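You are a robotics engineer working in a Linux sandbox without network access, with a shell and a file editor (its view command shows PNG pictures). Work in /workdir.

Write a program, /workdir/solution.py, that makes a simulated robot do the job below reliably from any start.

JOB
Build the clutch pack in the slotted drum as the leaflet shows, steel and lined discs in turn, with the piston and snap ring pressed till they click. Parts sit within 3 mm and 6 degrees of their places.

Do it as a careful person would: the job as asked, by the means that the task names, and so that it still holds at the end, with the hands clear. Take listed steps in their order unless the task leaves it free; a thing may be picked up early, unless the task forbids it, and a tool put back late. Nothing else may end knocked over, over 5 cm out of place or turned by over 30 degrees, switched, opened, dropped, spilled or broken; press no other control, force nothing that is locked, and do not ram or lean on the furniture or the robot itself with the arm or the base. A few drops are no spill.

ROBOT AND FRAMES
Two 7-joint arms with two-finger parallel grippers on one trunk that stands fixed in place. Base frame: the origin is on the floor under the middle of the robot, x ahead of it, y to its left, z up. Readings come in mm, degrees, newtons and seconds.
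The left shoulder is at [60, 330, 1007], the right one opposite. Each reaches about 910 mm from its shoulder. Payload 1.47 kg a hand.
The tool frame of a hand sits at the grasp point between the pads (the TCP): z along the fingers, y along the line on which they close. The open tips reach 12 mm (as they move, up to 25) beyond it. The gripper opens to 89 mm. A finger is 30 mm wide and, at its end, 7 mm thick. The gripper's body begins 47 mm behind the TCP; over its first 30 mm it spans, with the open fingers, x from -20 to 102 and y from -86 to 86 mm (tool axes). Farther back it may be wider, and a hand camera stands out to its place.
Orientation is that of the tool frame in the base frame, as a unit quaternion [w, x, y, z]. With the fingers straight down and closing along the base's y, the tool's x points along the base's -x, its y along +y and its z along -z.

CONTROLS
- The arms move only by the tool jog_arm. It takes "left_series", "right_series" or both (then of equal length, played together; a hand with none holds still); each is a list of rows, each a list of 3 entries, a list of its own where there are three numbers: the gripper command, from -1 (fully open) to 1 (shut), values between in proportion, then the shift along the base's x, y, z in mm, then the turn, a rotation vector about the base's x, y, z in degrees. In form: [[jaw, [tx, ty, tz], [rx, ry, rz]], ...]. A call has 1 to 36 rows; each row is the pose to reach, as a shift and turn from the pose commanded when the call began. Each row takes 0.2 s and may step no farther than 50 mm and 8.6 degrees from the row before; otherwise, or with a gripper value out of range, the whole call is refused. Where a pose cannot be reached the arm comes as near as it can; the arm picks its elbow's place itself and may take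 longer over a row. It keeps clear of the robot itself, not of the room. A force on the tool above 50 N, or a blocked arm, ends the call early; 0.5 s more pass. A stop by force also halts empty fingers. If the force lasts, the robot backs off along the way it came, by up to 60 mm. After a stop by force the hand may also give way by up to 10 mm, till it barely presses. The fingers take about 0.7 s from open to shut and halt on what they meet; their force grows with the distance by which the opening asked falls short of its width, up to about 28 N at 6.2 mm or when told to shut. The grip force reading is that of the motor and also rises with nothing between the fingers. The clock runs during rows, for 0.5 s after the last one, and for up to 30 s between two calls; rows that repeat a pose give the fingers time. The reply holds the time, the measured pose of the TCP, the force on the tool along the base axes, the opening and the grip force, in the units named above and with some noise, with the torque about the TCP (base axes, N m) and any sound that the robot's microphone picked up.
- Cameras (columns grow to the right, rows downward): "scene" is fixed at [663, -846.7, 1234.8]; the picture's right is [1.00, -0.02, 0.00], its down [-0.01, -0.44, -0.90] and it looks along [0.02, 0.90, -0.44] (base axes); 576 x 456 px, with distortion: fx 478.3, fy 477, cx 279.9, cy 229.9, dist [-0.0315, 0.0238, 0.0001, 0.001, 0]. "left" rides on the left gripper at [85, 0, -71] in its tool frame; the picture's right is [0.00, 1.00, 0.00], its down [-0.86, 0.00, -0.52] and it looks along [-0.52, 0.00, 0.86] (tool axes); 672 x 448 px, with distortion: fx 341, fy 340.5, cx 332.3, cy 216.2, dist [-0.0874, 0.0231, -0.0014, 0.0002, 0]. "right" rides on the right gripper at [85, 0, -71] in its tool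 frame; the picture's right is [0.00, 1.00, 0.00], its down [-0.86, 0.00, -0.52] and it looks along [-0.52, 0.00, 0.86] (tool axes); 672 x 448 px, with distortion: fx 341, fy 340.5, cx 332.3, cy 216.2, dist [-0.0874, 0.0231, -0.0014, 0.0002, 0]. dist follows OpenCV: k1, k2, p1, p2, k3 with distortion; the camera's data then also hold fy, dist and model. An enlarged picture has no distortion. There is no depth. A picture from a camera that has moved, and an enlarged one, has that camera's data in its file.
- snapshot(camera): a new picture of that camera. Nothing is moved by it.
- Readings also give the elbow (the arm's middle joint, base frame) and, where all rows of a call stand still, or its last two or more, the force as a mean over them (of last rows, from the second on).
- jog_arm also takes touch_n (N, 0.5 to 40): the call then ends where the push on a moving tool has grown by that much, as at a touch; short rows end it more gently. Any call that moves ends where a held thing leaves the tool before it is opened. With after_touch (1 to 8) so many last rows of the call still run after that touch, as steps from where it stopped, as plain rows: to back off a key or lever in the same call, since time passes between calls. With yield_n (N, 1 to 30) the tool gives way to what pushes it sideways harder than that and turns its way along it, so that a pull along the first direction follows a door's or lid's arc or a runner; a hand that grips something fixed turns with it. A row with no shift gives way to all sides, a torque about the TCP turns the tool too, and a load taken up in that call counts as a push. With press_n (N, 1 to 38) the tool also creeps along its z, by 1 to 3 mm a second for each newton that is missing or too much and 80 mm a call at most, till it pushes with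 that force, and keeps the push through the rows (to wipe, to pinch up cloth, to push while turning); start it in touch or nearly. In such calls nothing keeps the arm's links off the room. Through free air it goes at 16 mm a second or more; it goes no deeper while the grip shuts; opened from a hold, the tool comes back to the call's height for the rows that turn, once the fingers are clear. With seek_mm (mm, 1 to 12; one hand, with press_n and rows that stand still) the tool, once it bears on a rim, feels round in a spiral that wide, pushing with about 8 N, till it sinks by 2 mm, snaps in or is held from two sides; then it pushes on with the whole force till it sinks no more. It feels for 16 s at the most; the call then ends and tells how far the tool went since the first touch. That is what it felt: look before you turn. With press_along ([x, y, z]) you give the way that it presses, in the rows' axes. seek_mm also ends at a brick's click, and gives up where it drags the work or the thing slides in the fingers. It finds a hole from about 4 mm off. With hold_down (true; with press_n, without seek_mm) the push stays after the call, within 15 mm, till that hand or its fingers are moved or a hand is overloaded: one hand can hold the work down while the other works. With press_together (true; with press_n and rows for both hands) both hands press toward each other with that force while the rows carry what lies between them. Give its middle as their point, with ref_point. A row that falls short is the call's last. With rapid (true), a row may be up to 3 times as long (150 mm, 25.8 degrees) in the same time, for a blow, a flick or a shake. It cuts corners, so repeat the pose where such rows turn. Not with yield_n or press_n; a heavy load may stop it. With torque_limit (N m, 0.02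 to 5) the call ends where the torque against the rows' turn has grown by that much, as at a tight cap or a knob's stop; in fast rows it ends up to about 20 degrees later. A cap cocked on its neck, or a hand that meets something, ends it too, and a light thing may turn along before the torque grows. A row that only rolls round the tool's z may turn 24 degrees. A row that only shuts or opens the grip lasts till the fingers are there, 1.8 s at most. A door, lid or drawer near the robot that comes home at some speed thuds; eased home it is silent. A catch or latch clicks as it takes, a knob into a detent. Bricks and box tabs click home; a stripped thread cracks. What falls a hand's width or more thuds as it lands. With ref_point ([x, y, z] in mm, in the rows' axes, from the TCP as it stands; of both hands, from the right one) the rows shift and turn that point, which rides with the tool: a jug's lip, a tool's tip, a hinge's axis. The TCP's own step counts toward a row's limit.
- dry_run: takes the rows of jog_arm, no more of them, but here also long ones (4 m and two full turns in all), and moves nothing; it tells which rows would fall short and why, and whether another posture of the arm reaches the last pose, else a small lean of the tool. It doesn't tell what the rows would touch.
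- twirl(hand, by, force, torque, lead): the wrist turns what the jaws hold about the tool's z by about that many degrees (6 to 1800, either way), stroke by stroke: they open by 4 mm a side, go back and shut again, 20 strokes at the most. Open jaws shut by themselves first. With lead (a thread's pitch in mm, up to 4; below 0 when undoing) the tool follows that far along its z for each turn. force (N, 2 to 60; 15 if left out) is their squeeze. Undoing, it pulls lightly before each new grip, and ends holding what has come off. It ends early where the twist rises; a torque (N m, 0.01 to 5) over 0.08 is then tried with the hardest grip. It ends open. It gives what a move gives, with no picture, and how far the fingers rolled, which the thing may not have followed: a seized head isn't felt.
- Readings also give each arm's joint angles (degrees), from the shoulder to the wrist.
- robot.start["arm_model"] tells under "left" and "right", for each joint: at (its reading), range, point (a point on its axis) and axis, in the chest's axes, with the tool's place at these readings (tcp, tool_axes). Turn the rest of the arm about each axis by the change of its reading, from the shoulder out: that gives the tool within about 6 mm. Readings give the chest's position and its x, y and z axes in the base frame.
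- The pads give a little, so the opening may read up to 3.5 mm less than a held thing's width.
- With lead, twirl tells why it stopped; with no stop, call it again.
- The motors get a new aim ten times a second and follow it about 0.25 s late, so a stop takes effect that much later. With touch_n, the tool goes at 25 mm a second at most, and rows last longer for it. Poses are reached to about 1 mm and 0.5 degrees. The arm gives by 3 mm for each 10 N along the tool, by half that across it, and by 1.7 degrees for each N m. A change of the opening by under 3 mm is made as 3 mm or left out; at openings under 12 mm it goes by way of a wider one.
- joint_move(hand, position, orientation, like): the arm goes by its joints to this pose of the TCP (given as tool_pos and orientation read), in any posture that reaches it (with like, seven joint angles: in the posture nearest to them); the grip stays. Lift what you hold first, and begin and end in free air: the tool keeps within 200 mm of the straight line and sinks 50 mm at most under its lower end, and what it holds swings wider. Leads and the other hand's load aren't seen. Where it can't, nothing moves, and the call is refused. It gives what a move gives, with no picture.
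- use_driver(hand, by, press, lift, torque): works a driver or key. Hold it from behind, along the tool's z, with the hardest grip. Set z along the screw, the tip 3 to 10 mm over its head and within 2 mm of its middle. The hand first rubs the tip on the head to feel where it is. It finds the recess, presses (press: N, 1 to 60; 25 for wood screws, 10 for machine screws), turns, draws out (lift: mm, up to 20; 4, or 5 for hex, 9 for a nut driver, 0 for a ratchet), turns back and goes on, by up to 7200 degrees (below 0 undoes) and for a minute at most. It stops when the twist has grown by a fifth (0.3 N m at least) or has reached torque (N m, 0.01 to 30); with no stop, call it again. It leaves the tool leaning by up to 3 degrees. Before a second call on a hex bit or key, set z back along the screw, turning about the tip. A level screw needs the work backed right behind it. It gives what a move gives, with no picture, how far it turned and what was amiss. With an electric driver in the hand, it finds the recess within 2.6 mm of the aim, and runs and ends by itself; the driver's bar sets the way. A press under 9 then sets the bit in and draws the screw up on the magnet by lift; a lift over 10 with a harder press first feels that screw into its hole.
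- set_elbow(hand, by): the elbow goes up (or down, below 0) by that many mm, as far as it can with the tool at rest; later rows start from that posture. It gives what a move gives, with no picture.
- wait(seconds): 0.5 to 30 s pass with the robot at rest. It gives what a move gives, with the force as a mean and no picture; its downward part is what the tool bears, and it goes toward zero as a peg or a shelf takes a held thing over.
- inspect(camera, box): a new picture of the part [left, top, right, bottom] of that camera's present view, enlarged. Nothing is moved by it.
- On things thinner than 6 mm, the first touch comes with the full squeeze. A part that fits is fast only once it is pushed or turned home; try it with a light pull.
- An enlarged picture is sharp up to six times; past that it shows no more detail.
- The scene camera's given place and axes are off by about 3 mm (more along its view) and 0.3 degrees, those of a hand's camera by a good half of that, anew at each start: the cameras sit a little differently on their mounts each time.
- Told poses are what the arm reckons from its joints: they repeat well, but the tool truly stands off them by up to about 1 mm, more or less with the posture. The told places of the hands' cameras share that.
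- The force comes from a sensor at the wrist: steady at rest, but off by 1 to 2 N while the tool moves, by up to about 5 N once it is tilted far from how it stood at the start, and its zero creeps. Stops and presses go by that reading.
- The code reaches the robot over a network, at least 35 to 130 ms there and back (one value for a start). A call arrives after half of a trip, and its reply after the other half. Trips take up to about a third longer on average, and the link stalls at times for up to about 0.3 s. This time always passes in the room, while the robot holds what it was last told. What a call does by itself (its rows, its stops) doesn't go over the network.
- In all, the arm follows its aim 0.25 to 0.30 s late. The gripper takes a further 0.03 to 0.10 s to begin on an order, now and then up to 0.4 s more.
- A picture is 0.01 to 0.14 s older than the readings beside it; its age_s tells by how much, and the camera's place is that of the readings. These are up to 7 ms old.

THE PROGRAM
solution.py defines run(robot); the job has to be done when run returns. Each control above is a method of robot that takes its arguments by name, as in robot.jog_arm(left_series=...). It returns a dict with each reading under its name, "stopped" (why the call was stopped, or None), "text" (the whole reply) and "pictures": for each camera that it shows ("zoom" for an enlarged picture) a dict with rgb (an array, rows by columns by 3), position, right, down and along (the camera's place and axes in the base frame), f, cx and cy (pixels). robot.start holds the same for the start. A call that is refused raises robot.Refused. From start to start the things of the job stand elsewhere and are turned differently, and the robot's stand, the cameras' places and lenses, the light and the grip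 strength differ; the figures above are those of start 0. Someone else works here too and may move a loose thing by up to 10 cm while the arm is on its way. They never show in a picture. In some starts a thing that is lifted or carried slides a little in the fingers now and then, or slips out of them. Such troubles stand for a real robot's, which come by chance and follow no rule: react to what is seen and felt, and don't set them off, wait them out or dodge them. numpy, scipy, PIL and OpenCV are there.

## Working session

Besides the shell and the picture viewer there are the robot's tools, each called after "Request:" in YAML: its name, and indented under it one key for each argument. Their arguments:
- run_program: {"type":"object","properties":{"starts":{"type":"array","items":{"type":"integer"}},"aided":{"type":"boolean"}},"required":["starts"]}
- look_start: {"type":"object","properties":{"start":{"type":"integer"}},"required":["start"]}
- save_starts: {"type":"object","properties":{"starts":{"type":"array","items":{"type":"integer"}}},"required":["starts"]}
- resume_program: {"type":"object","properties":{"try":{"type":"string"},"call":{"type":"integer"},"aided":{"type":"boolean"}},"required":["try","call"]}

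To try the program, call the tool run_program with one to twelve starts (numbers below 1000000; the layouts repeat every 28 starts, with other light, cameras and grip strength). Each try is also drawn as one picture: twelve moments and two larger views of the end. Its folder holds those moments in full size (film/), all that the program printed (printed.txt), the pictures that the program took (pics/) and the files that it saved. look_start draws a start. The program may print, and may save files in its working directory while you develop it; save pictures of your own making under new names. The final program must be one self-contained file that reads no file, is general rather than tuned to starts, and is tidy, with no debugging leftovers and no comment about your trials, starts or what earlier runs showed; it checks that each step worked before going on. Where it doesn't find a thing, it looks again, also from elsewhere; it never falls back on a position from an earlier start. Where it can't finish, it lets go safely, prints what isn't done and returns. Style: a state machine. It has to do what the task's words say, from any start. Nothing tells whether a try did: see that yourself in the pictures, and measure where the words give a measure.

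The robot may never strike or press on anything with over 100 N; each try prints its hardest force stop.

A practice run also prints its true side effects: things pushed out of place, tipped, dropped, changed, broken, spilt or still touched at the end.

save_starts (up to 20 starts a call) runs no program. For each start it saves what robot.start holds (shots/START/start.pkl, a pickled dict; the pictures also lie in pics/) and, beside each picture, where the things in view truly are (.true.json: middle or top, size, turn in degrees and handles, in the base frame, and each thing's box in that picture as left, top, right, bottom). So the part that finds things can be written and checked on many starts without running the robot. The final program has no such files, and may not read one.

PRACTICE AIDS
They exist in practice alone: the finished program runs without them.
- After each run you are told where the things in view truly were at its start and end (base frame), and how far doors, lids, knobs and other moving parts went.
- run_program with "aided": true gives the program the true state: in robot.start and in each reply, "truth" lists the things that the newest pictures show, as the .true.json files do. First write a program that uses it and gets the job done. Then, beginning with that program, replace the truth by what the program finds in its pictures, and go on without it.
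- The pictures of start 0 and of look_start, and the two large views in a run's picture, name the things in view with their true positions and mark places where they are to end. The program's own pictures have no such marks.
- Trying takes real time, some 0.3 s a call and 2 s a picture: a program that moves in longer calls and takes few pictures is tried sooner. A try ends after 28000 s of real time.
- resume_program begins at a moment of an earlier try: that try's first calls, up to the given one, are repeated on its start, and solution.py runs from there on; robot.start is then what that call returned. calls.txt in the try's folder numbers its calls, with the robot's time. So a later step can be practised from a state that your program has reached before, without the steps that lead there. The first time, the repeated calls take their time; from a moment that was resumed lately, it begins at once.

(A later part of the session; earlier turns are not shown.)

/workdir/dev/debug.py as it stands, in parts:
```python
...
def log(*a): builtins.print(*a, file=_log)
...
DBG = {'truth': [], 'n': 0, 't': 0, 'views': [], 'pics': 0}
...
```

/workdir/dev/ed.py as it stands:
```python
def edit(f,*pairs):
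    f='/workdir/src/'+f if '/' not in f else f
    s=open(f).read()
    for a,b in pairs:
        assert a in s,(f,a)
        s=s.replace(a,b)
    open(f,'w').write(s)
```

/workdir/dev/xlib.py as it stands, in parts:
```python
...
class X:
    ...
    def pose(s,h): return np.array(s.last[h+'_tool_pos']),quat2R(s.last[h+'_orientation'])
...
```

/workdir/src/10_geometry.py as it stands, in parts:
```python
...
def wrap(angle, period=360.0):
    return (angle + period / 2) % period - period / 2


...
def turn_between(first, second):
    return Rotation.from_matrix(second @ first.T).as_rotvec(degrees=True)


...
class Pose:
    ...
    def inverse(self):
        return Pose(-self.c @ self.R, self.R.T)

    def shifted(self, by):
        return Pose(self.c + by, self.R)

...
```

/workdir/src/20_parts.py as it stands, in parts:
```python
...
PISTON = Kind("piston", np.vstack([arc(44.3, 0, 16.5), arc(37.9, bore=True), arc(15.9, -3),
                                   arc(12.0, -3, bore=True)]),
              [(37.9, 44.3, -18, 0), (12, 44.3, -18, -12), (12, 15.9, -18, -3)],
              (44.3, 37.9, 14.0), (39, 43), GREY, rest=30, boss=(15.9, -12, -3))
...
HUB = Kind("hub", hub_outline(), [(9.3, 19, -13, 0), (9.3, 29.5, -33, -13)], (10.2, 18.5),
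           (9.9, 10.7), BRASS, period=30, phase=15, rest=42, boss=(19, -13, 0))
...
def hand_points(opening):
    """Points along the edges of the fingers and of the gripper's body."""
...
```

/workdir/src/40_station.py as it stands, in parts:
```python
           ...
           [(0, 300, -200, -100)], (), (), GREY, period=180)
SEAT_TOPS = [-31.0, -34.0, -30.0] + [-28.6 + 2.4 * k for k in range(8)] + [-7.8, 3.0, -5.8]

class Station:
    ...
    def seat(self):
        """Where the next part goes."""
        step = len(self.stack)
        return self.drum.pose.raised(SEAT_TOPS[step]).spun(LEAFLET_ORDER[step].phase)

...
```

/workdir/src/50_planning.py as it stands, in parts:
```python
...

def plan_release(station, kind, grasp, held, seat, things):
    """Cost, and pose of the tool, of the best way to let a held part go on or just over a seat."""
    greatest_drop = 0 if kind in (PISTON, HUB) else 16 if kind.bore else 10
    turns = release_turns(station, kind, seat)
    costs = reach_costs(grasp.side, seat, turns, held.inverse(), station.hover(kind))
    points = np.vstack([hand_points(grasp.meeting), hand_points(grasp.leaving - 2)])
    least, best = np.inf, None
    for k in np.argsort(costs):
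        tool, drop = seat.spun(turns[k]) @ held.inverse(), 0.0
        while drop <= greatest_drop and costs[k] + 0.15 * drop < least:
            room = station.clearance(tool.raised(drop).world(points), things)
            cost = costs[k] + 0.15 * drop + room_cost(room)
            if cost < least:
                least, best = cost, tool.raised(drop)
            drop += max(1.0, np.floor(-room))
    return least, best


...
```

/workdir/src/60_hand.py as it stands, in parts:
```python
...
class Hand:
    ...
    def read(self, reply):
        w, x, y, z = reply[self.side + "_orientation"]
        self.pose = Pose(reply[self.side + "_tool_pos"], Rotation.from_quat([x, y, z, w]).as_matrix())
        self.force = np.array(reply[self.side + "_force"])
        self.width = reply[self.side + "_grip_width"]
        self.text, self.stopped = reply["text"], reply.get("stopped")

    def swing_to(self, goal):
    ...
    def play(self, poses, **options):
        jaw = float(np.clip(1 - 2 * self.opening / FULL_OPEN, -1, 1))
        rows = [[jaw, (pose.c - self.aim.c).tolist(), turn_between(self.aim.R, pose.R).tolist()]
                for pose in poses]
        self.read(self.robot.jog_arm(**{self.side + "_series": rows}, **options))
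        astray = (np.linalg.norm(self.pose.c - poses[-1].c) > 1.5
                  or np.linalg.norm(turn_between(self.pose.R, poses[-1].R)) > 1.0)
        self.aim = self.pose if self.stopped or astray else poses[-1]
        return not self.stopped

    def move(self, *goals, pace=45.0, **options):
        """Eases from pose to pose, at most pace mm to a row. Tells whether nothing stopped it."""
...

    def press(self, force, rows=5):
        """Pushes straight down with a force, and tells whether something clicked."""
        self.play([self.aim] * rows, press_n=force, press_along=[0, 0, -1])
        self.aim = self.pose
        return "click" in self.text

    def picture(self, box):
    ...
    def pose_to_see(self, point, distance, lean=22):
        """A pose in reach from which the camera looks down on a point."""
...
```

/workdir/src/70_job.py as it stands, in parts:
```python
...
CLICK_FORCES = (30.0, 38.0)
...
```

```bash
cd /workdir && cat src/70_job.py dev/debug.py dev/build.sh dev/ed.py dev/off.py
```

```text
# ---------------------------------------------------------------------------------------------
# The job, as a state machine: each state is a method that gives the next one
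# ---------------------------------------------------------------------------------------------
TOUCH = 4.0             # push that ends a guarded move
CLICK_FORCES = (30.0, 38.0)
MOST_TRIES = 14         # for one step of the leaflet
GOOD_FIT = 0.45


class Job:
    def __init__(self, robot):
        self.hands = {side: Hand(robot, side) for side in SHOULDERS}
        self.hand = None            # the one at work; the other is parked
        self.station = None
        self.drum_seen = {}         # where each hand finds the drum
        self.loose = []
        self.thing = self.seat = self.grasp = self.held = self.release = None
        self.tries = self.searches = 0
        self.spurned = []           # poses of the tool in which a grasp failed

    def run(self):
        state = self.prepare
        while state is not None:
            try:
                state = state()
            except self.hands["left"].robot.Refused as refusal:
                print(f"Refused: {refusal}")
                state = None if state in (self.give_up, self.finish) else self.give_up

    # -- Helpers ------------------------------------------------------------------------------
    @property
    def due(self):
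        return LEAFLET_ORDER[len(self.station.stack)]

    @property
    def others(self):
        return [thing for thing in self.loose if thing is not self.thing]

    @property
    def safe_height(self):
        return (self.station.frame.c[2] if self.station else BENCH_HEIGHT + DRUM.rest) + HOVER

    def lifted(self, pose):
        """The pose, raised till the hand and what it holds clear everything on the bench."""
        lowest = pose.world(hand_points(round(self.hand.opening)))[:, 2].min()
        if self.held is not None:
            lowest = min(lowest, Thing(self.thing.kind, pose @ self.held).lowest())
        return pose.raised(max(self.safe_height - lowest, 0))

    def travel(self, goal):
        pace = 45 if self.held is None else 28
        if np.linalg.norm(turn_between(self.hand.aim.R, goal.R)) < 5 > apart(self.hand.aim.c, goal.c):
            return self.hand.move(goal, pace=pace)
        return self.hand.move(self.lifted(self.hand.aim), self.lifted(goal), goal, pace=pace)

    def use(self, side):
        if self.hand is not None and self.hand.side != side:
            self.park()
        self.hand = self.hands[side]

    def park(self):
        self.travel(Pose([450, 1.2 * SHOULDERS[self.hand.side][1], 1020], tool_axes(0, 20)))
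        self.hand = None

    def look_from_above(self, point, radius):
        self.hand.opening = FULL_OPEN
        self.travel(self.hand.pose_to_see(point, 200))
        return self.hand.look(point, radius)

    def drum_shift(self):
        """How far this hand finds the drum from where the station has it."""
        return self.drum_seen[self.hand.side] - self.station.frame.c

    def find_in_hand(self, expected):
        """Sets held to the part's pose in the tool's frame, or to None. Gives the view."""
        hand, kind = self.hand, self.thing.kind
        expected = hand.pose @ expected
        view = hand.look(expected.c - 10 * UP, 62, self.grasp.meeting + 2)
        fits = [refine(kind, fit(kind, expected, [view], widths), [view]) for widths in ((), COARSE)]
        if max(thing.score for thing in fits) < 0.55:
            fits.append(locate(kind, expected, [view]))
        thing = max(fits, key=lambda t: t.score)
        there = thing.score > GOOD_FIT and np.linalg.norm(thing.pose.c - expected.c) < 12
        self.held = hand.pose.inverse() @ thing.pose if there else None
        return view

    def sits_well(self, thing):
        off = self.seat.shifted(self.drum_shift()).inverse() @ thing.pose
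        turned = thing.kind.outline[:, 7].any() and abs(wrap(off.yaw, thing.kind.period)) > 4.5
        return np.hypot(*off.c[:2]) < 2.6 and abs(off.c[2]) < 2.2 and off.tilt < 4.5 and not turned

    # -- States -------------------------------------------------------------------------------
    def prepare(self):
        for side, hand in self.hands.items():
            y = SHOULDERS[side][1]
            hand.swing_to(Pose([600, y, 1030], tool_axes(0, 30)))
            hand.set_opening(FULL_OPEN)
            for x in (640, 560, 500):
                if hand.calibrate():
                    break
                hand.move(Pose([x, y, 1060], hand.aim.R))
        return self.survey

    def survey(self):
        """Looks over the bench with both hands; a repeated search looks from other places."""
        views, shift = [], (0, 40, -40)[self.searches % 3]
        for side in sorted(self.hands, key=lambda s: self.hands[s] is not self.hand):
            self.use(side)
            self.hand.opening = FULL_OPEN
            for y in np.sign(SHOULDERS[side][1]) * (np.array([70, 240, 410, 580]) + shift / 2):
                axes = tool_axes(0, 30)
                self.travel(Pose([650 + shift, y, 1180] - axes @ CAMERA_PLACE, axes))
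                views.append(View(self.hand.picture([110, 0, 562, 330]), self.hand.pose,
                                  self.hand.width, self.hand.offset))
            self.park()
        self.searches += 1
        if self.station is None:
            drums = find_things(views, {DRUM: 1}, BENCH_HEIGHT)
            if not drums or not self.measure_drum(drums[0], views):
                return self.survey if self.searches < 3 else self.give_up
        station = self.station
        wanted = Counter(LEAFLET_ORDER[len(station.stack):])
        self.loose = find_things(views, wanted, station.frame.c[2] + BENCH_TOP, [station.drum])
        self.loose = [thing for thing in self.loose if not station.holds(thing.pose)]
        return self.choose

    def measure_drum(self, drum, views):
        for side in self.hands:
            self.use(side)
            close = [self.look_from_above(drum.pose.c, 66)]
            self.travel(self.hand.pose_to_see(drum.pose.c, 150, lean=10).shifted([30, 0, 0]))
            close.append(self.hand.look(drum.pose.c, 62))
            drum = locate(DRUM, drum.pose, close)
            if drum.score < GOOD_FIT:
                return False
            self.drum_seen[side] = drum.pose.c
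        drum.pose.c = np.mean(list(self.drum_seen.values()), 0)
        self.station = Station(drum, views)
        return True

    def choose(self):
        """Picks the next part of the leaflet, or else the thing that lies on it."""
        station = self.station
        if len(station.stack) == len(LEAFLET_ORDER):
            return self.finish
        self.tries += 1
        if self.tries > MOST_TRIES:
            return self.give_up
        wanted = [thing for thing in self.loose if thing.kind is self.due]
        free = [thing for thing in self.loose
                if not any(lies_on(other, thing) for other in self.loose if other is not thing)]
        for self.thing in sorted(set(wanted) & set(free), key=lambda t: apart(t.pose.c, station.frame.c)):
            self.seat = station.seat()
            self.grasp = plan_grasp(station, self.thing, self.seat, self.others)
            if self.grasp:
                return self.examine
        if not wanted and self.searches < 1:
            return self.survey
        for self.thing in sorted(free, key=lambda t: -t.pose.c[2]):
            if any(apart(self.thing.pose.c, t.pose.c) < 90 for t in wanted) or (
                    not wanted and self.thing.kind is HUB and self.searches == 1):
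                if self.plan_aside():
                    return self.examine
        return self.survey if self.searches < 4 else self.give_up

    def plan_aside(self):
        places = self.station.free_rails(self.thing.kind, self.loose)
        for self.seat in sorted(places, key=lambda place: apart(place.c, self.thing.pose.c)):
            self.grasp = plan_grasp(self.station, self.thing, self.seat, self.others)
            if self.grasp:
                return True
        return False

    def examine(self):
        """Measures the part from above and from just over it, and settles on a grasp."""
        self.use(self.grasp.side)
        hand, thing = self.hand, self.thing
        screens = [other for other in self.others if lies_on(other, thing)]
        views = [self.look_from_above(thing.pose.c, thing.kind.radius + 22)]
        seen = locate(thing.kind, thing.pose, views, screens)
        for _ in range(3):
            if seen.score < GOOD_FIT or colour_share(seen, views[-1:], screens) < 0.4:
                break
            thing.pose = seen.pose
            self.grasp = plan_grasp(self.station, thing, self.seat, self.others, [hand.side],
                                    self.spurned)
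            if self.grasp is None:
                return self.choose
            over = thing.pose.shifted(32 * thing.pose.R[:, 2]) @ self.grasp.tool
            if len(views) > 1 and np.linalg.norm(turn_between(hand.aim.R, over.R)) < 12:
                return self.take
            hand.opening = self.grasp.coming
            self.travel(over)
            views = [views[0], hand.look(thing.pose.c, thing.kind.radius + 10)]
            seen = max(refine(thing.kind, thing.pose, views, screens),
                       locate(thing.kind, thing.pose, views, screens), key=lambda t: t.score)
            seen.score = min(seen.score, 0.1 + agreement(thing.kind, seen.pose, views[1:], screens)[0])
        self.searches = 0
        return self.survey

    def take(self):
        hand, thing, grasp = self.hand, self.thing, self.grasp
        at, out = thing.pose @ grasp.tool, thing.pose.R[:, 2]
        hand.opening = grasp.coming
        hand.move(at.shifted(18 * out))
        hand.move(at, pace=6, touch_n=TOUCH)
        short = (hand.pose.c - at.c) @ out
        if hand.stopped and short > 0:
            hand.move(hand.aim.shifted(0.8 * out))
        if short < 2:
            hand.set_opening(grasp.holding)
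            gripped = hand.pose.inverse() @ thing.pose
            if hand.move(hand.aim.shifted(10 * out), hand.aim.raised(28), pace=10):
                self.find_in_hand(gripped)
            if self.held is not None:
                return self.carry
            hand.move(at.shifted(5 * out), touch_n=TOUCH)
            hand.set_opening(grasp.coming)
        hand.move(hand.aim.shifted(25 * out))
        self.spurned.append(at)
        return self.examine if len(self.spurned) % 3 else self.choose

    def carry(self):
        """Brings the part over its seat and sees how it lies in the fingers there."""
        hand, kind, station = self.hand, self.thing.kind, self.station
        seat = self.seat.shifted(self.drum_shift()) if station.holds(self.seat) else self.seat
        for looks in range(4):
            self.release = plan_release(station, kind, self.grasp, self.held, seat, self.others)[1]
            if self.release is None:
                return self.put_back
            over = self.lifted(self.release)
            if looks and np.linalg.norm(turn_between(hand.aim.R, over.R)) < 8:
                return self.lower
            self.travel(over)
            self.find_in_hand(self.held)
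            if self.held is None:
                return self.recover
        return self.put_back

    def lower(self):
        hand, kind, release = self.hand, self.thing.kind, self.release
        hand.move(self.lifted(release), pace=10)
        hand.move(release, pace=6, touch_n=TOUCH)
        if kind is HUB and self.station.holds(self.seat):
            self.mesh()
        if hand.pose.c[2] - release.c[2] > 3:
            self.tries += 1
            hand.move(self.lifted(hand.aim), pace=10)
            return self.carry if self.tries <= MOST_TRIES else self.put_back
        if kind is PISTON and self.station.holds(self.seat):
            any(hand.press(force) for force in CLICK_FORCES)
        return self.let_go

    def mesh(self):
        """Rocks the hub to and fro, with a light push, till its splines pass the discs' teeth."""
        hand = self.hand
        for swing in (3, 5, 7, 9):
            if hand.pose.c[2] - self.release.c[2] < 1.5:
                break
            axis = Pose(self.release.world(self.held.c))
            level = self.release.raised(hand.aim.c[2] - self.release.c[2])
            hand.play([axis.spun(swing * sin(phase)) @ axis.inverse() @ level
                       for phase in range(0, 721, 45)], press_n=7, press_along=[0, 0, -1])

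    def let_go(self):
        hand = self.hand
        hand.set_opening(self.grasp.leaving)
        self.held = None
        hand.move(self.lifted(hand.aim), pace=12)
        if self.station.holds(self.seat):
            return self.check
        self.thing.pose, self.searches = self.seat, 0
        return self.choose

    def see_in_drum(self):
        """The due part as it lies in the drum, or None."""
        hand, kind, station = self.hand, self.due, self.station
        seat = station.seat().shifted(self.drum_shift())
        hand.set_opening(FULL_OPEN)
        views = [hand.look(seat.c, 58), self.look_from_above(seat.c, 60)]
        screens = [Thing(DRUM, station.drum.pose.shifted(self.drum_shift())),
                   *[thing for thing in station.stack if thing.kind is HUB]]
        thing = refine(kind, fit(kind, seat, views, COARSE[1:], screens), views, screens)
        if thing.score < 0.6 or not self.sits_well(thing):
            thing = max([thing] + [locate(kind, seat.raised(rise), views, screens) for rise in (0, 15, 30)],
                        key=lambda t: t.score)
        return thing if thing.score > 0.35 and colour_share(thing, views, screens) > 0.4 else None

    def check(self):
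        thing = self.see_in_drum()
        self.loose = self.others
        if thing is None:
            self.searches = 0
            return self.survey
        if not self.sits_well(thing):
            self.loose.append(thing)
            return self.choose
        return self.press_ring if thing.kind is SNAP else self.step_done

    def press_ring(self):
        side, opening, at = plan_press(self.station, self.seat)
        self.use(side)
        hand, at = self.hand, at.shifted(self.drum_shift())
        hand.opening = opening
        self.travel(self.lifted(at))
        hand.move(at.raised(-2), pace=5, touch_n=TOUCH)
        clicked = any(hand.press(force) for force in CLICK_FORCES)
        hand.move(self.lifted(hand.aim), pace=12)
        self.tries += 1
        return self.step_done if clicked else self.check if self.tries <= MOST_TRIES else self.give_up

    def step_done(self):
        print(f"Step {len(self.station.stack) + 1}: the {self.due.name} is in.")
        self.station.stack.append(Thing(self.due, self.station.seat()))
        self.tries = self.searches = 0
        self.spurned = []
        return self.choose

    def put_back(self):
        """Sets down a part that can't go in as it is held, to take it anew."""
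        return self.give_up

    def recover(self):
        """A part has left the fingers: it may lie in the drum or anywhere on the bench."""
        self.hand.move(self.lifted(self.hand.aim))
        self.seat = self.station.seat()
        self.travel(self.hand.pose_to_see(self.seat.c, 160))
        return self.check

    def give_up(self):
        if self.held is not None:
            self.hand.move(self.hand.aim.raised(-100), pace=6, touch_n=TOUCH)
            self.hand.set_opening(self.grasp.leaving)
            self.held = None
        done = len(self.station.stack) if self.station else 0
        print("Not done: " + ", ".join(kind.name for kind in LEAFLET_ORDER[done:]) + ".")
        return self.finish

    def finish(self):
        if self.hand is not None:
            self.park()


def run(robot):
    Job(robot).run()


# ======== development layer ========
import builtins, pickle, time, traceback
_log = open('log.txt', 'w', buffering=1)
def log(*a): builtins.print(*a, file=_log)
def print(*a): log('PRINT', *a); (builtins.print(*a) if not str(a[0]).startswith('Step') else None)
np.set_printoptions(precision=1, suppress=True, linewidth=170)
NAMES = {'apply piston': PISTON, 'return spring pack': SPRING, 'needle thrust race': RACE, 'lugged steel disc': STEEL, 'lined disc': LINED, 'thick backing disc': BACKING, 'splined hub': HUB, 'snap ring': SNAP, 'slotted drum': DRUM}
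DBG = {'truth': [], 'n': 0, 't': 0, 'views': [], 'pics': 0}
class Spy:
    def __init__(s, r): s.r = r; s.start = r.start; s.Refused = r.Refused
    def __getattr__(s, name):
        def call(**kw):
            rep = getattr(s.r, name)(**kw); DBG['n'] += 1; DBG['t'] = rep.get('time', DBG['t'])
            if rep.get('truth') is not None and rep.get('pictures'): DBG['truth'] = rep['truth']
            if name == 'jog_arm':
                h = 'left' if 'left_series' in kw else 'right'
                extra = {k: str(v)[:110] for k, v in rep.items() if not k.startswith(('left_', 'right_', 'chest')) and k not in ('text', 'pictures', 'truth', 'time') and v is not None}
                opts = {k: v for k, v in kw.items() if 'series' not in k and k != 'press_along'}
                if extra or opts or len(kw[h + '_series']) == 1:
                    log(f"   #{DBG['n']} {h[0]}", opts, rep[h + '_tool_pos'], 'F', rep[h + '_force'], 'w', rep[h + '_grip_width'], 'g', rep[h + '_finger_force'], extra or '')
            return rep
        return call
def vs_truth(t):
    mid = t.pose.world([0, 0, -t.kind.height / 2])
    c = [u for u in DBG['truth'] if NAMES.get(u['name']) is t.kind]
    if not c: return ''
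    u = min(c, key=lambda u: np.linalg.norm(mid - u['centre']))
    return f"TRUE {u['centre']} t{u['tilt']} y{u['yaw']:.0f} err {mid - u['centre']}"
def show(t): return 'None' if t is None else f"{t.kind.name[:6]} {t.pose.c} t{t.pose.tilt:.1f} y{t.pose.yaw:.1f} s{t.score:.2f}"
def showg(g):
    if g is None: return 'no grasp'
    return f"{g.side[0]} lean {np.degrees(np.arccos(-g.tool.R[2, 2])):.0f} depth {-g.tool.world([-15, 0, tip_reach(g.meeting)])[2]:.0f} w{g.meeting} cost {g.cost:.1f}"
def _wrap(name):
    f = getattr(Job, name)
    def g(self, *a):
        state = name not in ('find_in_hand', 'see_in_drum', 'measure_drum')
        if state: log(f"#{DBG['n']} t={DBG['t']:.0f} {name}")
        t0 = time.process_time(); r = f(self, *a); cpu = time.process_time() - t0
        if name == 'survey' and self.station: log('   ', *[f"{t.kind.name[:4]}{self.station.frame.local(t.pose.c).round().astype(int).tolist()}t{t.pose.tilt:.0f}s{t.score:.2f}".replace(' ','') for t in self.loose])
        if name == 'prepare': log('   ', [h.offset for h in self.hands.values()])
        if name == 'measure_drum': log('    drum', r, self.drum_seen, self.station and round(self.station.frame.yaw, 2))
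        if name == 'examine': log('   ', show(self.thing), vs_truth(self.thing), showg(self.grasp), f'dir {heading((self.thing.pose @ self.grasp.tool).R[:, 0]):.0f}' if self.grasp else '')
        if name == 'find_in_hand':
            if self.held is None: log('    NOT HELD', vs_truth(Thing(self.thing.kind, self.hand.pose @ a[0])))
            else:
                d = self.grasp.tool @ self.held; t = Thing(self.thing.kind, self.hand.pose @ self.held)
                log('    held', d.c, turn_between(np.eye(3), d.R), f's{agreement(t.kind, t.pose, [r])[0]:.2f} tilt {t.pose.tilt:.1f} yaw {t.pose.yaw:.1f}', vs_truth(t))
        if name == 'carry' and self.release is not None and self.held is not None: log(f"    drop {(self.release @ self.held).c[2] - self.seat.c[2]:.1f} dir {heading(self.release.R[:, 0]):.0f} to", self.release.c)
        if name == 'see_in_drum':
            log('    seen', show(r), r and (r.pose.c - self.station.seat().c - self.drum_shift()), vs_truth(r or Thing(self.due, self.station.seat())))
        if cpu > 4: log(f'    cpu {cpu:.0f}')
        return r
    g.__name__ = name; setattr(Job, name, g)
for _n in [n for n, f in vars(Job).items() if callable(f) and n not in ('__init__', 'run', 'lifted', 'travel', 'use', 'park', 'look_from_above', 'drum_shift', 'sits_well')]: _wrap(_n)
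_View = View.__init__
def _view(self, picture, tool=None, opening=FULL_OPEN, offset=np.zeros(3)):
    _View(self, picture, tool, opening, offset)
    p = {k: v for k, v in picture.items() if k != 'rgb'}
    pickle.dump((p, cv2.imencode('.jpg', self.rgb[..., ::-1], [1, 96])[1], tool.c, tool.R, opening, offset, DBG['truth']), open(f"v{DBG['n']:04d}.pkl", 'wb'))
View.__init__ = _view
def run(robot):
    t0 = time.time(); job = Job(Spy(robot))
    try: job.run()
    except Exception: log(traceback.format_exc()); raise
    log('real', round(time.time() - t0), 'cpu', round(time.process_time()))
#!/bin/bash
cd /workdir; cat src/*.py > solution.py
if [ "$1" != "final" ]; then cat dev/debug.py >> solution.py; [ -n "$1" ] && cat dev/$1 >> solution.py; fi
cd /tmp && python3 -m py_compile /workdir/solution.py && wc -l /workdir/solution.py
def edit(f,*pairs):
    f='/workdir/src/'+f if '/' not in f else f
    s=open(f).read()
    for a,b in pairs:
        assert a in s,(f,a)
        s=s.replace(a,b)
    open(f,'w').write(s)
import sys,glob,pickle,time,os; sys.path.insert(0,'/workdir')
from mont import mont
for _f in sorted(glob.glob('/workdir/src/*.py')): exec(compile(open(_f).read(),_f,'exec'))
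np.set_printoptions(precision=2,suppress=True,linewidth=170)
def _pose(st,h):
    q=st[h+'_orientation']; return Pose(st[h+'_tool_pos'],Rotation.from_quat([q[1],q[2],q[3],q[0]]).as_matrix())
def load_view(f,off=None):
    d=pickle.load(open(f,'rb')); st=d['state']; pic=d['pic']
    h=min(('left','right'),key=lambda h:np.linalg.norm(np.array(st[h+'_tool_pos'])-pic['position']))
    v=View(pic,_pose(st,h),st[h+'_grip_width'],np.zeros(3) if off is None else off[h]); v.hand=h; v.pic=pic; v.w=st[h+'_grip_width']; return v
NAMES={'apply piston':PISTON,'return spring pack':SPRING,'needle thrust race':RACE,'lugged steel disc':STEEL,'lined disc':LINED,'thick backing disc':BACKING,'splined hub':HUB,'snap ring':SNAP,'slotted drum':DRUM}
def draw(view,things,screens=(),gain=1.4,mask=True):
    im=np.clip(255*(view.rgb/255.)**(1/gain),0,255).astype(np.uint8).copy()
    if mask:
        e=cv2.morphologyEx(view.free,cv2.MORPH_GRADIENT,np.ones((2,2),np.uint8))>0; im[e]=(255,0,255)
    for t in things:
        p,_,tell=visible_edges(t.kind,t.pose,view,screens)
        for (u,v),k in zip(view.pixels(p),tell): cv2.circle(im,(int(u*8),int(v*8)),7,(0,255,255) if k else (0,255,0),-1,cv2.LINE_AA,3)
        u,v=view.pixels(t.pose.c); cv2.putText(im,f'{t.kind.name[:5]} {t.score:.2f}',(int(u)-30,int(v)),0,.45,(255,60,60),1)
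    return im
RUNS=sorted(glob.glob('/workdir/runs/010_start*'))+['/workdir/runs/009_start8']
```

```bash
cd /workdir && cat runs/014_start2/log.txt | cut -c1-260 | grep -v "joints allow" | head -60; grep -o "stopped[^}]*" runs/014_start2/log.txt | head -3; ls runs/014_start2 | head -40; tail -5 runs/014_start2/calls.txt | cut -c1-600
```

```text
#0 t=0 prepare
    [array([-0.6, -2.1,  1.5]), array([ 2.9,  0.6, -5.3])]
#6 t=9 survey
    drum True {'left': array([744.9, -51.5, 826.9]), 'right': array([745.6, -49.2, 827.1])} 0.1
    pist[-12,353,-46]t1s0.70 back[-125,423,-61]t0s0.74 stee[-125,279,-64]t0s0.73 spri[-160,31,-55]t1s0.72 line[-125,-287,-63]t1s0.70 stee[-125,150,-63]t1s0.68 line[12,-277,-62]t1s0.68 line[-128,-152,-62]t1s0.66 line[14,-160,-62]t0s0.66 snap[-125,-409,-62]t2s0.
    cpu 32
#33 t=58 choose
#33 t=58 examine
    piston [733.1 303.  780.7] t0.8 y0.5 s0.70 TRUE [733.0, 304.0, 772.0] t2 y-41 err [ 0.1 -1.1 -0.3] l lean 21 depth 11 w32 cost 4.1 dir 1
#38 t=96 take
    held [ 0.  -0.2 -0.2] [-1.2 -1.   0. ] s0.77 tilt 1.9 yaw 0.5 TRUE [733.0, 304.0, 800.0] t2 y-41 err [ 0.1 -1.5  0.2]
#43 t=102 carry
    held [ 0.9  0.1 -0.5] [-1.  -0.8  0. ] s0.77 tilt 0.5 yaw -40.0 TRUE [745.0, -50.0, 851.0] t0 y-81 err [ 0.4 -1.6 -0.8]
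    held [ 0.5 -0.1 -0.5] [-1.  -0.6  0. ] s0.78 tilt 0.3 yaw -30.0 TRUE [744.0, -50.0, 851.0] t0 y-72 err [ 0.3 -1.  -0.7]
    held [ 1.1  0.2 -0.9] [-0.5 -0.5  0. ] s0.77 tilt 0.3 yaw -40.1 TRUE [745.0, -50.0, 850.0] t0 y-77 err [ 0.3 -1.5  0.1]
    held [ 1.1  0.2 -1. ] [-0.6 -0.4  0. ] s0.77 tilt 0.3 yaw -30.1 TRUE [745.0, -51.0, 851.0] t0 y-67 err [-0.1 -0.9 -0.6]
    drop -0.3 dir -30 to [742.8 -50.7 814. ]
#51 t=113 put_back
#51 t=113 give_up
PRINT Not done: piston, spring pack, thrust race, steel disc, lined disc, steel disc, lined disc, steel disc, lined disc, steel disc, lined disc, backing disc, hub, snap ring.
#53 t=118 finish
real 125 cpu 34
stopped': 'stopped in row 17 (left hand): the force on the tool changed by as much as was asked; the commanded pose now l', "left joints allow a turn about the tool's z of": '[190.0, -190.0]', 'stopped in row 17 (left hand)': "the force on the tool changed by as much as was asked; the commanded pose now lies on the row's line, as far a"
calls.txt
film
film.png
log.txt
pics
printed.txt
solution.py
v0003.pkl
v0006.pkl
v0008.pkl
v0010.pkl
v0012.pkl
v0014.pkl
v0017.pkl
v0019.pkl
v0021.pkl
v0023.pkl
v0026.pkl
v0028.pkl
v0031.pkl
v0033.pkl
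v0036.pkl
v0038.pkl
v0043.pkl
v0045.pkl
v0047.pkl
v0049.pkl
v0051.pkl
50 112.6 s jog_arm
51 112.7 s inspect
52 116.9 s jog_arm
53 118.3 s jog_arm
54 123.5 s jog_arm
```

View /workdir/start0/pics/000_scene.png

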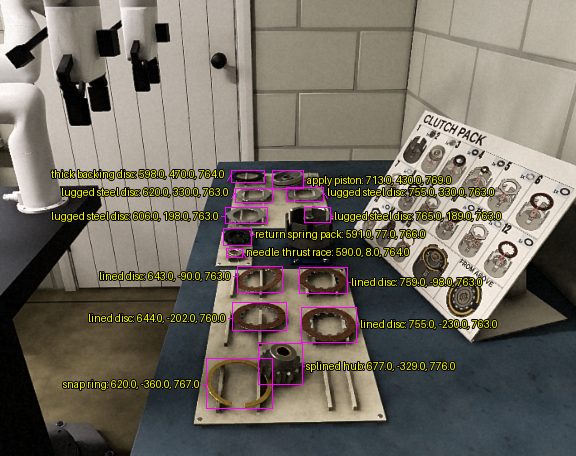

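```bash
cd /workdir && cat > tmp/p.py <<'EOF'
import sys; sys.path.insert(0,'dev')
from ed import edit
edit('50_planning.py',
('''def plan_release(station, kind, grasp, held, seat, things):
    """Cost, and pose of the tool, of the best way to let a held part go on or just over a seat."""
''','''def plan_release(station, kind, grasp, held, seat, things, earlier=None):
    """Cost, and pose of the tool, of the best way to let a held part go on or just over a seat."""
'''),
('''    points = np.vstack([hand_points(grasp.meeting), hand_points(grasp.leaving - 2)])
''','''    if earlier is not None:
        costs += 5 * (np.abs(wrap(turns - (seat.inverse() @ earlier @ held).yaw)) > 5)
    points = np.vstack([hand_points(grasp.meeting), hand_points(grasp.leaving - 2)])
'''))
edit('70_job.py',
('''        for looks in range(4):
            self.release = plan_release(station, kind, self.grasp, self.held, seat, self.others)[1]
''','''        self.release = None
        for looks in range(4):
            self.release = plan_release(station, kind, self.grasp, self.held, seat, self.others,
                                        self.release)[1]
'''),
('''self.hand.pose_to_see(drum.pose.c, 150, lean=10).shifted([30, 0, 0]))''','''self.hand.pose_to_see(drum.pose.c, 140, lean=10))'''))
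edit('/workdir/dev/debug.py',
('''extra = {k: str(v)[:110] for k, v in rep.items() if not k.startswith(('left_', 'right_', 'chest')) and''','''extra = {k[:14]: str(v)[-170:] for k, v in rep.items() if not k.startswith(('left', 'right', 'chest', 'stopped in')) and'''),
('''                if extra or opts or len(kw[h + '_series']) == 1:
''','''                if 'press_n' in kw and not DBG.get('shown'): DBG['shown'] = 1; log(rep['text'])
                if 'stopped' in extra and DBG.get('ns', 0) > 0: extra['stopped'] = rep['stopped'][8:70]
                if 'stopped' in extra: DBG['ns'] = 1
                if extra or opts or len(kw[h + '_series']) == 1:
'''))
EOF
python3 tmp/p.py && bash dev/build.sh
```

```text
1389 /workdir/solution.py
```

Request:
run_program:
  starts: [2]
  aided: true

```text
start 2: the program ran to its end; ended at 159 s after 67 calls; force stops 0; side effects: none; picture: runs/015_start2/film.png
truly, at the start (base frame, mm): return spring pack middle [585.0, -20.0, 766.0], turned -93.0 degrees; needle thrust race middle [590.0, -92.0, 764.0], turned -90.0 degrees; lugged steel disc middle [620.0, 100.0, 763.0], turned -57.0 degrees; lined disc middle [617.0, -204.0, 763.0], turned -87.0 degrees; lugged steel disc middle [769.0, 87.0, 763.0], turned -64.0 degrees; lined disc middle [759.0, -211.0, 763.0], turned -96.0 degrees; lugged steel disc middle [620.0, 230.0, 763.0], turned -54.0 degrees; lined disc middle [619.0, -339.0, 763.0], turned -87.0 degrees; lugged steel disc middle [755.0, 230.0, 763.0], turned -62.0 degrees; lined disc middle [756.0, -329.0, 763.0], turned -92.0 degrees; thick backing disc middle [619.0, 374.0, 764.0], turned -73.0 degrees; splined hub middle [646.0, -438.0, 781.0], turned 179.0 degrees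; apply piston middle [733.0, 304.0, 772.0], turned -41.0 degrees; snap ring middle [620.0, -460.0, 763.0], turned -90.0 degrees; slotted drum middle [745.0, -50.0, 791.0], turned -90.0 degrees
truly, at the end (base frame, mm): return spring pack middle [585.0, -20.0, 766.0], turned -94.0 degrees; needle thrust race middle [590.0, -92.0, 764.0], turned -90.0 degrees; lugged steel disc middle [620.0, 100.0, 763.0], turned -57.0 degrees; lined disc middle [617.0, -204.0, 763.0], turned -87.0 degrees; lugged steel disc middle [769.0, 87.0, 763.0], turned -64.0 degrees; lined disc middle [759.0, -211.0, 763.0], turned -96.0 degrees; lugged steel disc middle [620.0, 230.0, 763.0], turned -54.0 degrees; lined disc middle [619.0, -339.0, 763.0], turned -87.0 degrees; lugged steel disc middle [755.0, 230.0, 763.0], turned -62.0 degrees; lined disc middle [756.0, -329.0, 763.0], turned -92.0 degrees; thick backing disc middle [619.0, 374.0, 764.0], turned -73.0 degrees; splined hub middle [646.0, -438.0, 781.0], turned 179.0 degrees; apply piston middle [745.0, -50.0, 788.0], turned -80.0 degrees; snap ring middle [620.0, -460.0, 763.0], turned -90.0 degrees
Not done: spring pack, thrust race, steel disc, lined disc, steel disc, lined disc, steel disc, lined disc, steel disc, lined disc, backing disc, hub, snap ring.
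```

```bash
cd /workdir && cat runs/015_start2/log.txt | cut -c1-420
```

```text
#0 t=0 prepare
   #2 l {} [599.8, 329.7, 1029.7] F [-0.7, -0.1, -0.4] w 88.7 g 0.0 
   #5 r {} [600.0, -329.6, 1030.1] F [-0.4, 0.1, 0.0] w 88.7 g 0.1 
    [array([-0.6, -2.1,  1.5]), array([ 2.8,  0.6, -5.3])]
#6 t=9 survey
    drum True {'left': array([744.9, -51.4, 826.4]), 'right': array([745.5, -49.6, 826.9])} 0.09
    pist[-11,354,-46]t2s0.72 back[-125,423,-61]t0s0.77 stee[-124,280,-63]t0s0.72 spri[-160,31,-55]t1s0.71 line[-125,-287,-63]t1s0.70 line[12,-277,-62]t1s0.69 stee[-125,150,-63]t1s0.68 line[15,-159,-62]t0s0.66 line[-128,-152,-63]t2s0.65 snap[-125,-409,-62]t2s0.63 stee[23,137,-60]t1s0.60 stee[11,279,-63]t1s0.60 hub[-99,-387,-30]t1s0.54 thru[-154,-41,-61]t6s0.52
    cpu 30
#33 t=58 choose
#33 t=58 examine
    piston [733.2 303.  780.3] t2.0 y0.3 s0.72 TRUE [733.0, 304.0, 772.0] t2 y-41 err [ 0.3 -1.3 -0.7] l lean 21 depth 11 w32 cost 4.1 dir 1
#38 t=93 take
   #40 l {'touch_n': 4.0} [732.3, 303.9, 797.8] F [-0.2, -0.3, -0.2] w 40.3 g 0.1 
   #41 l {} [732.3, 304.1, 797.7] F [-0.4, -0.6, -0.4] w 33.9 g 27.9 
    held [-0.4  0.   0.6] [-0.  -0.7  0.2] s0.78 tilt 2.0 yaw 0.3 TRUE [733.0, 304.0, 800.0] t2 y-41 err [ 0.5 -1.3 -0.2]
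#43 t=100 carry
    held [ 0.2 -0.   0.5] [ 0.3 -0.2  0.2] s0.77 tilt 0.7 yaw -39.7 TRUE [745.0, -50.0, 850.0] t0 y-81 err [ 0.2 -1.3 -0.1]
    drop -0.2 dir -40 to [743.9 -50.5 812.2]
#45 t=105 lower
   #47 l {'touch_n': 4.0} [744.1, -50.3, 814.7] F [-0.2, -0.3, 0.5] w 33.9 g 28.4 {'stopped': "stopped in row 17 (left hand): the force on the tool changed by as much as was asked; the commanded pose now lies on the row's line, as far along as the tool got"}
time: 112.5
left_tool_pos: [745.1, -51.2, 813.3]
left_orientation: [0.064, 0.924, -0.334, 0.174]
left_force: [-15.1, 7.3, 25.5]
left_mean force: [-9.61, 4.77, 15.99]
left_moment: [0.24, 0.37, -0.01]
left_grip_width: 33.9
left_finger_force: 28.2
left_joint angles: [21.0, 63.2, 14.1, 53.6, -10.4, 43.4, -8.4]
left_elbow: [321.2, 216.0, 1093.8]
right_tool_pos: [448.8, -396.1, 1020.6]
right_orientation: [0.0, 0.984, 0.001, 0.177]
right_force: [-0.3, 0.1, 0.2]
right_mean force: [-0.37, 0.12, 0.11]
right_moment: [-0.01, -0.03, -0.01]
right_grip_width: 88.7
right_finger_force: 0.1
right_joint angles: [-9.3, -31.2, -1.9, 143.6, 3.9, 47.7, -13.3]
right_elbow: [-46.0, -315.1, 1284.9]
left joints allow a turn about the tool's z of: [180.0, -200.0]
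chest position: [-0.9, 0.1, 1006.9]
chest axes: [[1.0, 0.0, 0.001], [0.0, 1.0, -0.0002], [-0.001, 0.0002, 1.0]]
   #48 l {'press_n': 30.0} [745.1, -51.2, 813.3] F [-15.1, 7.3, 25.5] w 33.9 g 28.2 
   #49 l {'press_n': 38.0} [744.6, -51.1, 812.2] F [-22.1, 10.8, 35.5] w 33.9 g 27.8 {'heard': 'snap'}
#49 t=114 let_go
   #50 l {} [744.6, -51.2, 812.2] F [-0.1, -0.4, -0.3] w 37.1 g 0.1 
#51 t=119 check
   #52 l {} [744.4, -50.8, 836.5] F [0.4, -2.2, 1.9] w 89.3 g 0.1 
    seen piston [744.7 -51.2 797. ] t0.8 y-89.9 s0.72 [-0.2  0.2  1.6] TRUE [745.0, -50.0, 788.0] t0 y-80 err [-0.2 -1.2  0. ]
#55 t=122 step_done
PRINT Step 1: the piston is in.
#55 t=122 choose
    cpu 10
#55 t=122 examine
    spring [585.1 -20.6 770.5] t0.8 y0.1 s0.71 TRUE [585.0, -20.0, 766.0] t0 y-93 err [ 0.1 -0.5 -0. ] l lean 21 depth 10 w59 cost 6.5 dir -20
    cpu 6
#59 t=140 take
   #61 l {'touch_n': 4.0} [585.6, -21.2, 786.5] F [-0.1, -0.4, -0.4] w 66.4 g 0.0 
   #62 l {} [585.5, -21.1, 785.6] F [-0.1, -0.5, -0.3] w 58.9 g 27.4 
    held [-0.4  0.1 -1. ] [-0.6  1.2  0. ] s0.75 tilt 1.5 yaw 0.1 TRUE [586.0, -20.0, 795.0] t0 y-94 err [-0.6 -1.  -1.4]
#64 t=150 carry
#64 t=150 put_back
#64 t=150 give_up
   #65 l {'touch_n': 4.0} [585.6, -21.3, 785.6] F [-0.6, -0.1, 0.4] w 58.9 g 27.9 {'stopped': 'in row 11 (left hand): the force on the tool changed by as muc'}
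   #66 l {} [585.7, -21.4, 785.6] F [0.0, -0.3, -0.3] w 60.9 g 0.0 
PRINT Not done: spring pack, thrust race, steel disc, lined disc, steel disc, lined disc, steel disc, lined disc, steel disc, lined disc, backing disc, hub, snap ring.
#66 t=154 finish
real 165 cpu 48
```

```bash
cd /workdir && cat > tmp/p.py <<'EOF'
import sys; sys.path.insert(0,'dev')
from ed import edit
edit('50_planning.py',
('''    greatest_drop = 0 if kind in (PISTON, HUB) else 16 if kind.bore else 10
''','''    greatest_drop = 0 if kind in (PISTON, HUB) else 16
'''))
edit('40_station.py',
('''SEAT_TOPS = [-31.0, -34.0, -30.0] + [-28.6 + 2.4 * k for k in range(8)] + [-7.8, 3.0, -5.8]''',
 '''SEAT_TOPS = [-30.0, -33.0, -29.0] + [-27.6 + 2.4 * k for k in range(8)] + [-6.8, 4.0, -4.8]'''))
edit('60_hand.py',
('''        self.text, self.stopped = reply["text"], reply.get("stopped")
''','''        self.stopped, self.heard = reply.get("stopped"), reply.get("heard") or ""
'''),
('''        astray = (np.linalg.norm(self.pose.c - poses[-1].c) > 1.5
                  or np.linalg.norm(turn_between(self.pose.R, poses[-1].R)) > 1.0)
        self.aim = self.pose if self.stopped or astray else poses[-1]
''','''        astray = (np.linalg.norm(self.pose.c - poses[-1].c) > 1.5 + 0.5 * np.linalg.norm(self.force)
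                  or np.linalg.norm(turn_between(self.pose.R, poses[-1].R)) > 2.0)
        self.aim = self.pose if self.stopped or astray else poses[-1]
'''),
('''    def press(self, force, rows=5):
        """Pushes straight down with a force, and tells whether something clicked."""
        self.play([self.aim] * rows, press_n=force, press_along=[0, 0, -1])
        self.aim = self.pose
        return "click" in self.text
''','''    def press(self, most):
        """Pushes down harder and harder, giving way sideways. Tells whether something clicked."""
        clicked = False
        for _ in range(30):
            if clicked or self.force[2] > most:
                break
            give = np.clip(0.08 * self.force[:2], -1, 1)
            self.play([self.aim.shifted([*give, -1.2])])
            clicked = "snap" in self.heard or "click" in self.heard
        self.move(self.pose, pace=4)
        return clicked
'''))
edit('70_job.py',
('''CLICK_FORCES = (30.0, 38.0)
''','''CLICK_FORCE = 40.0
'''),
('''            any(hand.press(force) for force in CLICK_FORCES)
''','''            hand.press(CLICK_FORCE)
'''),
('''        clicked = any(hand.press(force) for force in CLICK_FORCES)
''','''        clicked = hand.press(CLICK_FORCE)
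'''))
edit('/workdir/dev/debug.py',
('''                if 'press_n' in kw and not DBG.get('shown'): DBG['shown'] = 1; log(rep['text'])
''',''),
('''if 'stopped' in extra and DBG.get('ns', 0) > 0: extra['stopped'] = rep['stopped'][8:70]
                if 'stopped' in extra: DBG['ns'] = 1
''','''if 'stopped' in extra: extra['stopped'] = 'touch' if 'as much as was asked' in rep['stopped'] else rep['stopped'][8:200]
'''))
EOF
python3 tmp/p.py && bash dev/build.sh
```

```text
1393 /workdir/solution.py
```

Request:
run_program:
  starts: [2,3]
  aided: true

```text
start 2: the program ran to its end; ended at 144 s after 68 calls; force stops 0; side effects: none; picture: runs/016_start2/film.png
truly, at the start (base frame, mm): return spring pack middle [585.0, -20.0, 766.0], turned -93.0 degrees; needle thrust race middle [590.0, -92.0, 764.0], turned -90.0 degrees; lugged steel disc middle [620.0, 100.0, 763.0], turned -57.0 degrees; lined disc middle [617.0, -204.0, 763.0], turned -87.0 degrees; lugged steel disc middle [769.0, 87.0, 763.0], turned -64.0 degrees; lined disc middle [759.0, -211.0, 763.0], turned -96.0 degrees; lugged steel disc middle [620.0, 230.0, 763.0], turned -54.0 degrees; lined disc middle [619.0, -339.0, 763.0], turned -87.0 degrees; lugged steel disc middle [755.0, 230.0, 763.0], turned -62.0 degrees; lined disc middle [756.0, -329.0, 763.0], turned -92.0 degrees; thick backing disc middle [619.0, 374.0, 764.0], turned -73.0 degrees; splined hub middle [646.0, -438.0, 781.0], turned 179.0 degrees; apply piston middle [733.0, 304.0, 772.0], turned -41.0 degrees; snap ring middle [620.0, -460.0, 763.0], turned -90.0 degrees; slotted drum middle [745.0, -50.0, 791.0], turned -90.0 degrees
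truly, at the end (base frame, mm): return spring pack middle [585.0, -20.0, 766.0], turned -93.0 degrees; needle thrust race middle [590.0, -92.0, 764.0], turned -90.0 degrees; lugged steel disc middle [620.0, 100.0, 763.0], turned -57.0 degrees; lined disc middle [617.0, -204.0, 763.0], turned -87.0 degrees; lugged steel disc middle [769.0, 87.0, 763.0], turned -64.0 degrees; lined disc middle [759.0, -211.0, 763.0], turned -96.0 degrees; lugged steel disc middle [620.0, 230.0, 763.0], turned -54.0 degrees; lined disc middle [619.0, -339.0, 763.0], turned -87.0 degrees; lugged steel disc middle [755.0, 230.0, 763.0], turned -62.0 degrees; lined disc middle [756.0, -329.0, 763.0], turned -92.0 degrees; thick backing disc middle [619.0, 374.0, 764.0], turned -73.0 degrees; splined hub middle [646.0, -438.0, 781.0], turned 179.0 degrees; apply piston middle [745.0, -51.0, 823.0], turned -68.0 degrees; snap ring middle [620.0, -460.0, 763.0], turned -90.0 degrees
Not done: piston, spring pack, thrust race, steel disc, lined disc, steel disc, lined disc, steel disc, lined disc, steel disc, lined disc, backing disc, hub, snap ring.

start 3: the program ran to its end; ended at 121 s after 53 calls; force stops 0; side effects: none; picture: runs/016_start3/film.png
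truly, at the start (base frame, mm): return spring pack middle [583.0, -12.0, 766.0], turned -91.0 degrees; needle thrust race middle [590.0, -92.0, 764.0], turned -90.0 degrees; lugged steel disc middle [620.0, 100.0, 763.0], turned -57.0 degrees; lined disc middle [620.0, -192.0, 763.0], turned -89.0 degrees; lugged steel disc middle [756.0, 86.0, 763.0], turned -64.0 degrees; lined disc middle [751.0, -218.0, 763.0], turned -95.0 degrees; lugged steel disc middle [620.0, 230.0, 763.0], turned -54.0 degrees; lined disc middle [620.0, -330.0, 763.0], turned -84.0 degrees; lugged steel disc middle [755.0, 230.0, 763.0], turned -62.0 degrees; lined disc middle [755.0, -330.0, 763.0], turned -92.0 degrees; thick backing disc middle [619.0, 359.0, 764.0], turned -60.0 degrees; splined hub middle [691.0, -425.0, 770.0], turned -113.0 degrees; apply piston middle [708.0, 385.0, 769.0], turned 135.0 degrees; snap ring middle [617.0, -444.0, 763.0], turned -89.0 degrees; slotted drum middle [745.0, -50.0, 791.0], turned -90.0 degrees
truly, at the end (base frame, mm): return spring pack middle [583.0, -12.0, 766.0], turned -91.0 degrees; needle thrust race middle [590.0, -92.0, 764.0], turned -90.0 degrees; lugged steel disc middle [620.0, 100.0, 763.0], turned -57.0 degrees; lined disc middle [620.0, -192.0, 763.0], turned -89.0 degrees; lugged steel disc middle [756.0, 86.0, 763.0], turned -64.0 degrees; lined disc middle [751.0, -218.0, 763.0], turned -95.0 degrees; lugged steel disc middle [620.0, 230.0, 763.0], turned -54.0 degrees; lined disc middle [620.0, -330.0, 763.0], turned -84.0 degrees; lugged steel disc middle [755.0, 230.0, 763.0], turned -62.0 degrees; lined disc middle [755.0, -330.0, 763.0], turned -92.0 degrees; thick backing disc middle [619.0, 359.0, 764.0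], turned -61.0 degrees; splined hub middle [691.0, -425.0, 770.0], turned -113.0 degrees; apply piston middle [745.0, -51.0, 825.0], turned 93.0 degrees; snap ring middle [617.0, -444.0, 763.0], turned -89.0 degrees
Not done: piston, spring pack, thrust race, steel disc, lined disc, steel disc, lined disc, steel disc, lined disc, steel disc, lined disc, backing disc, hub, snap ring.
```

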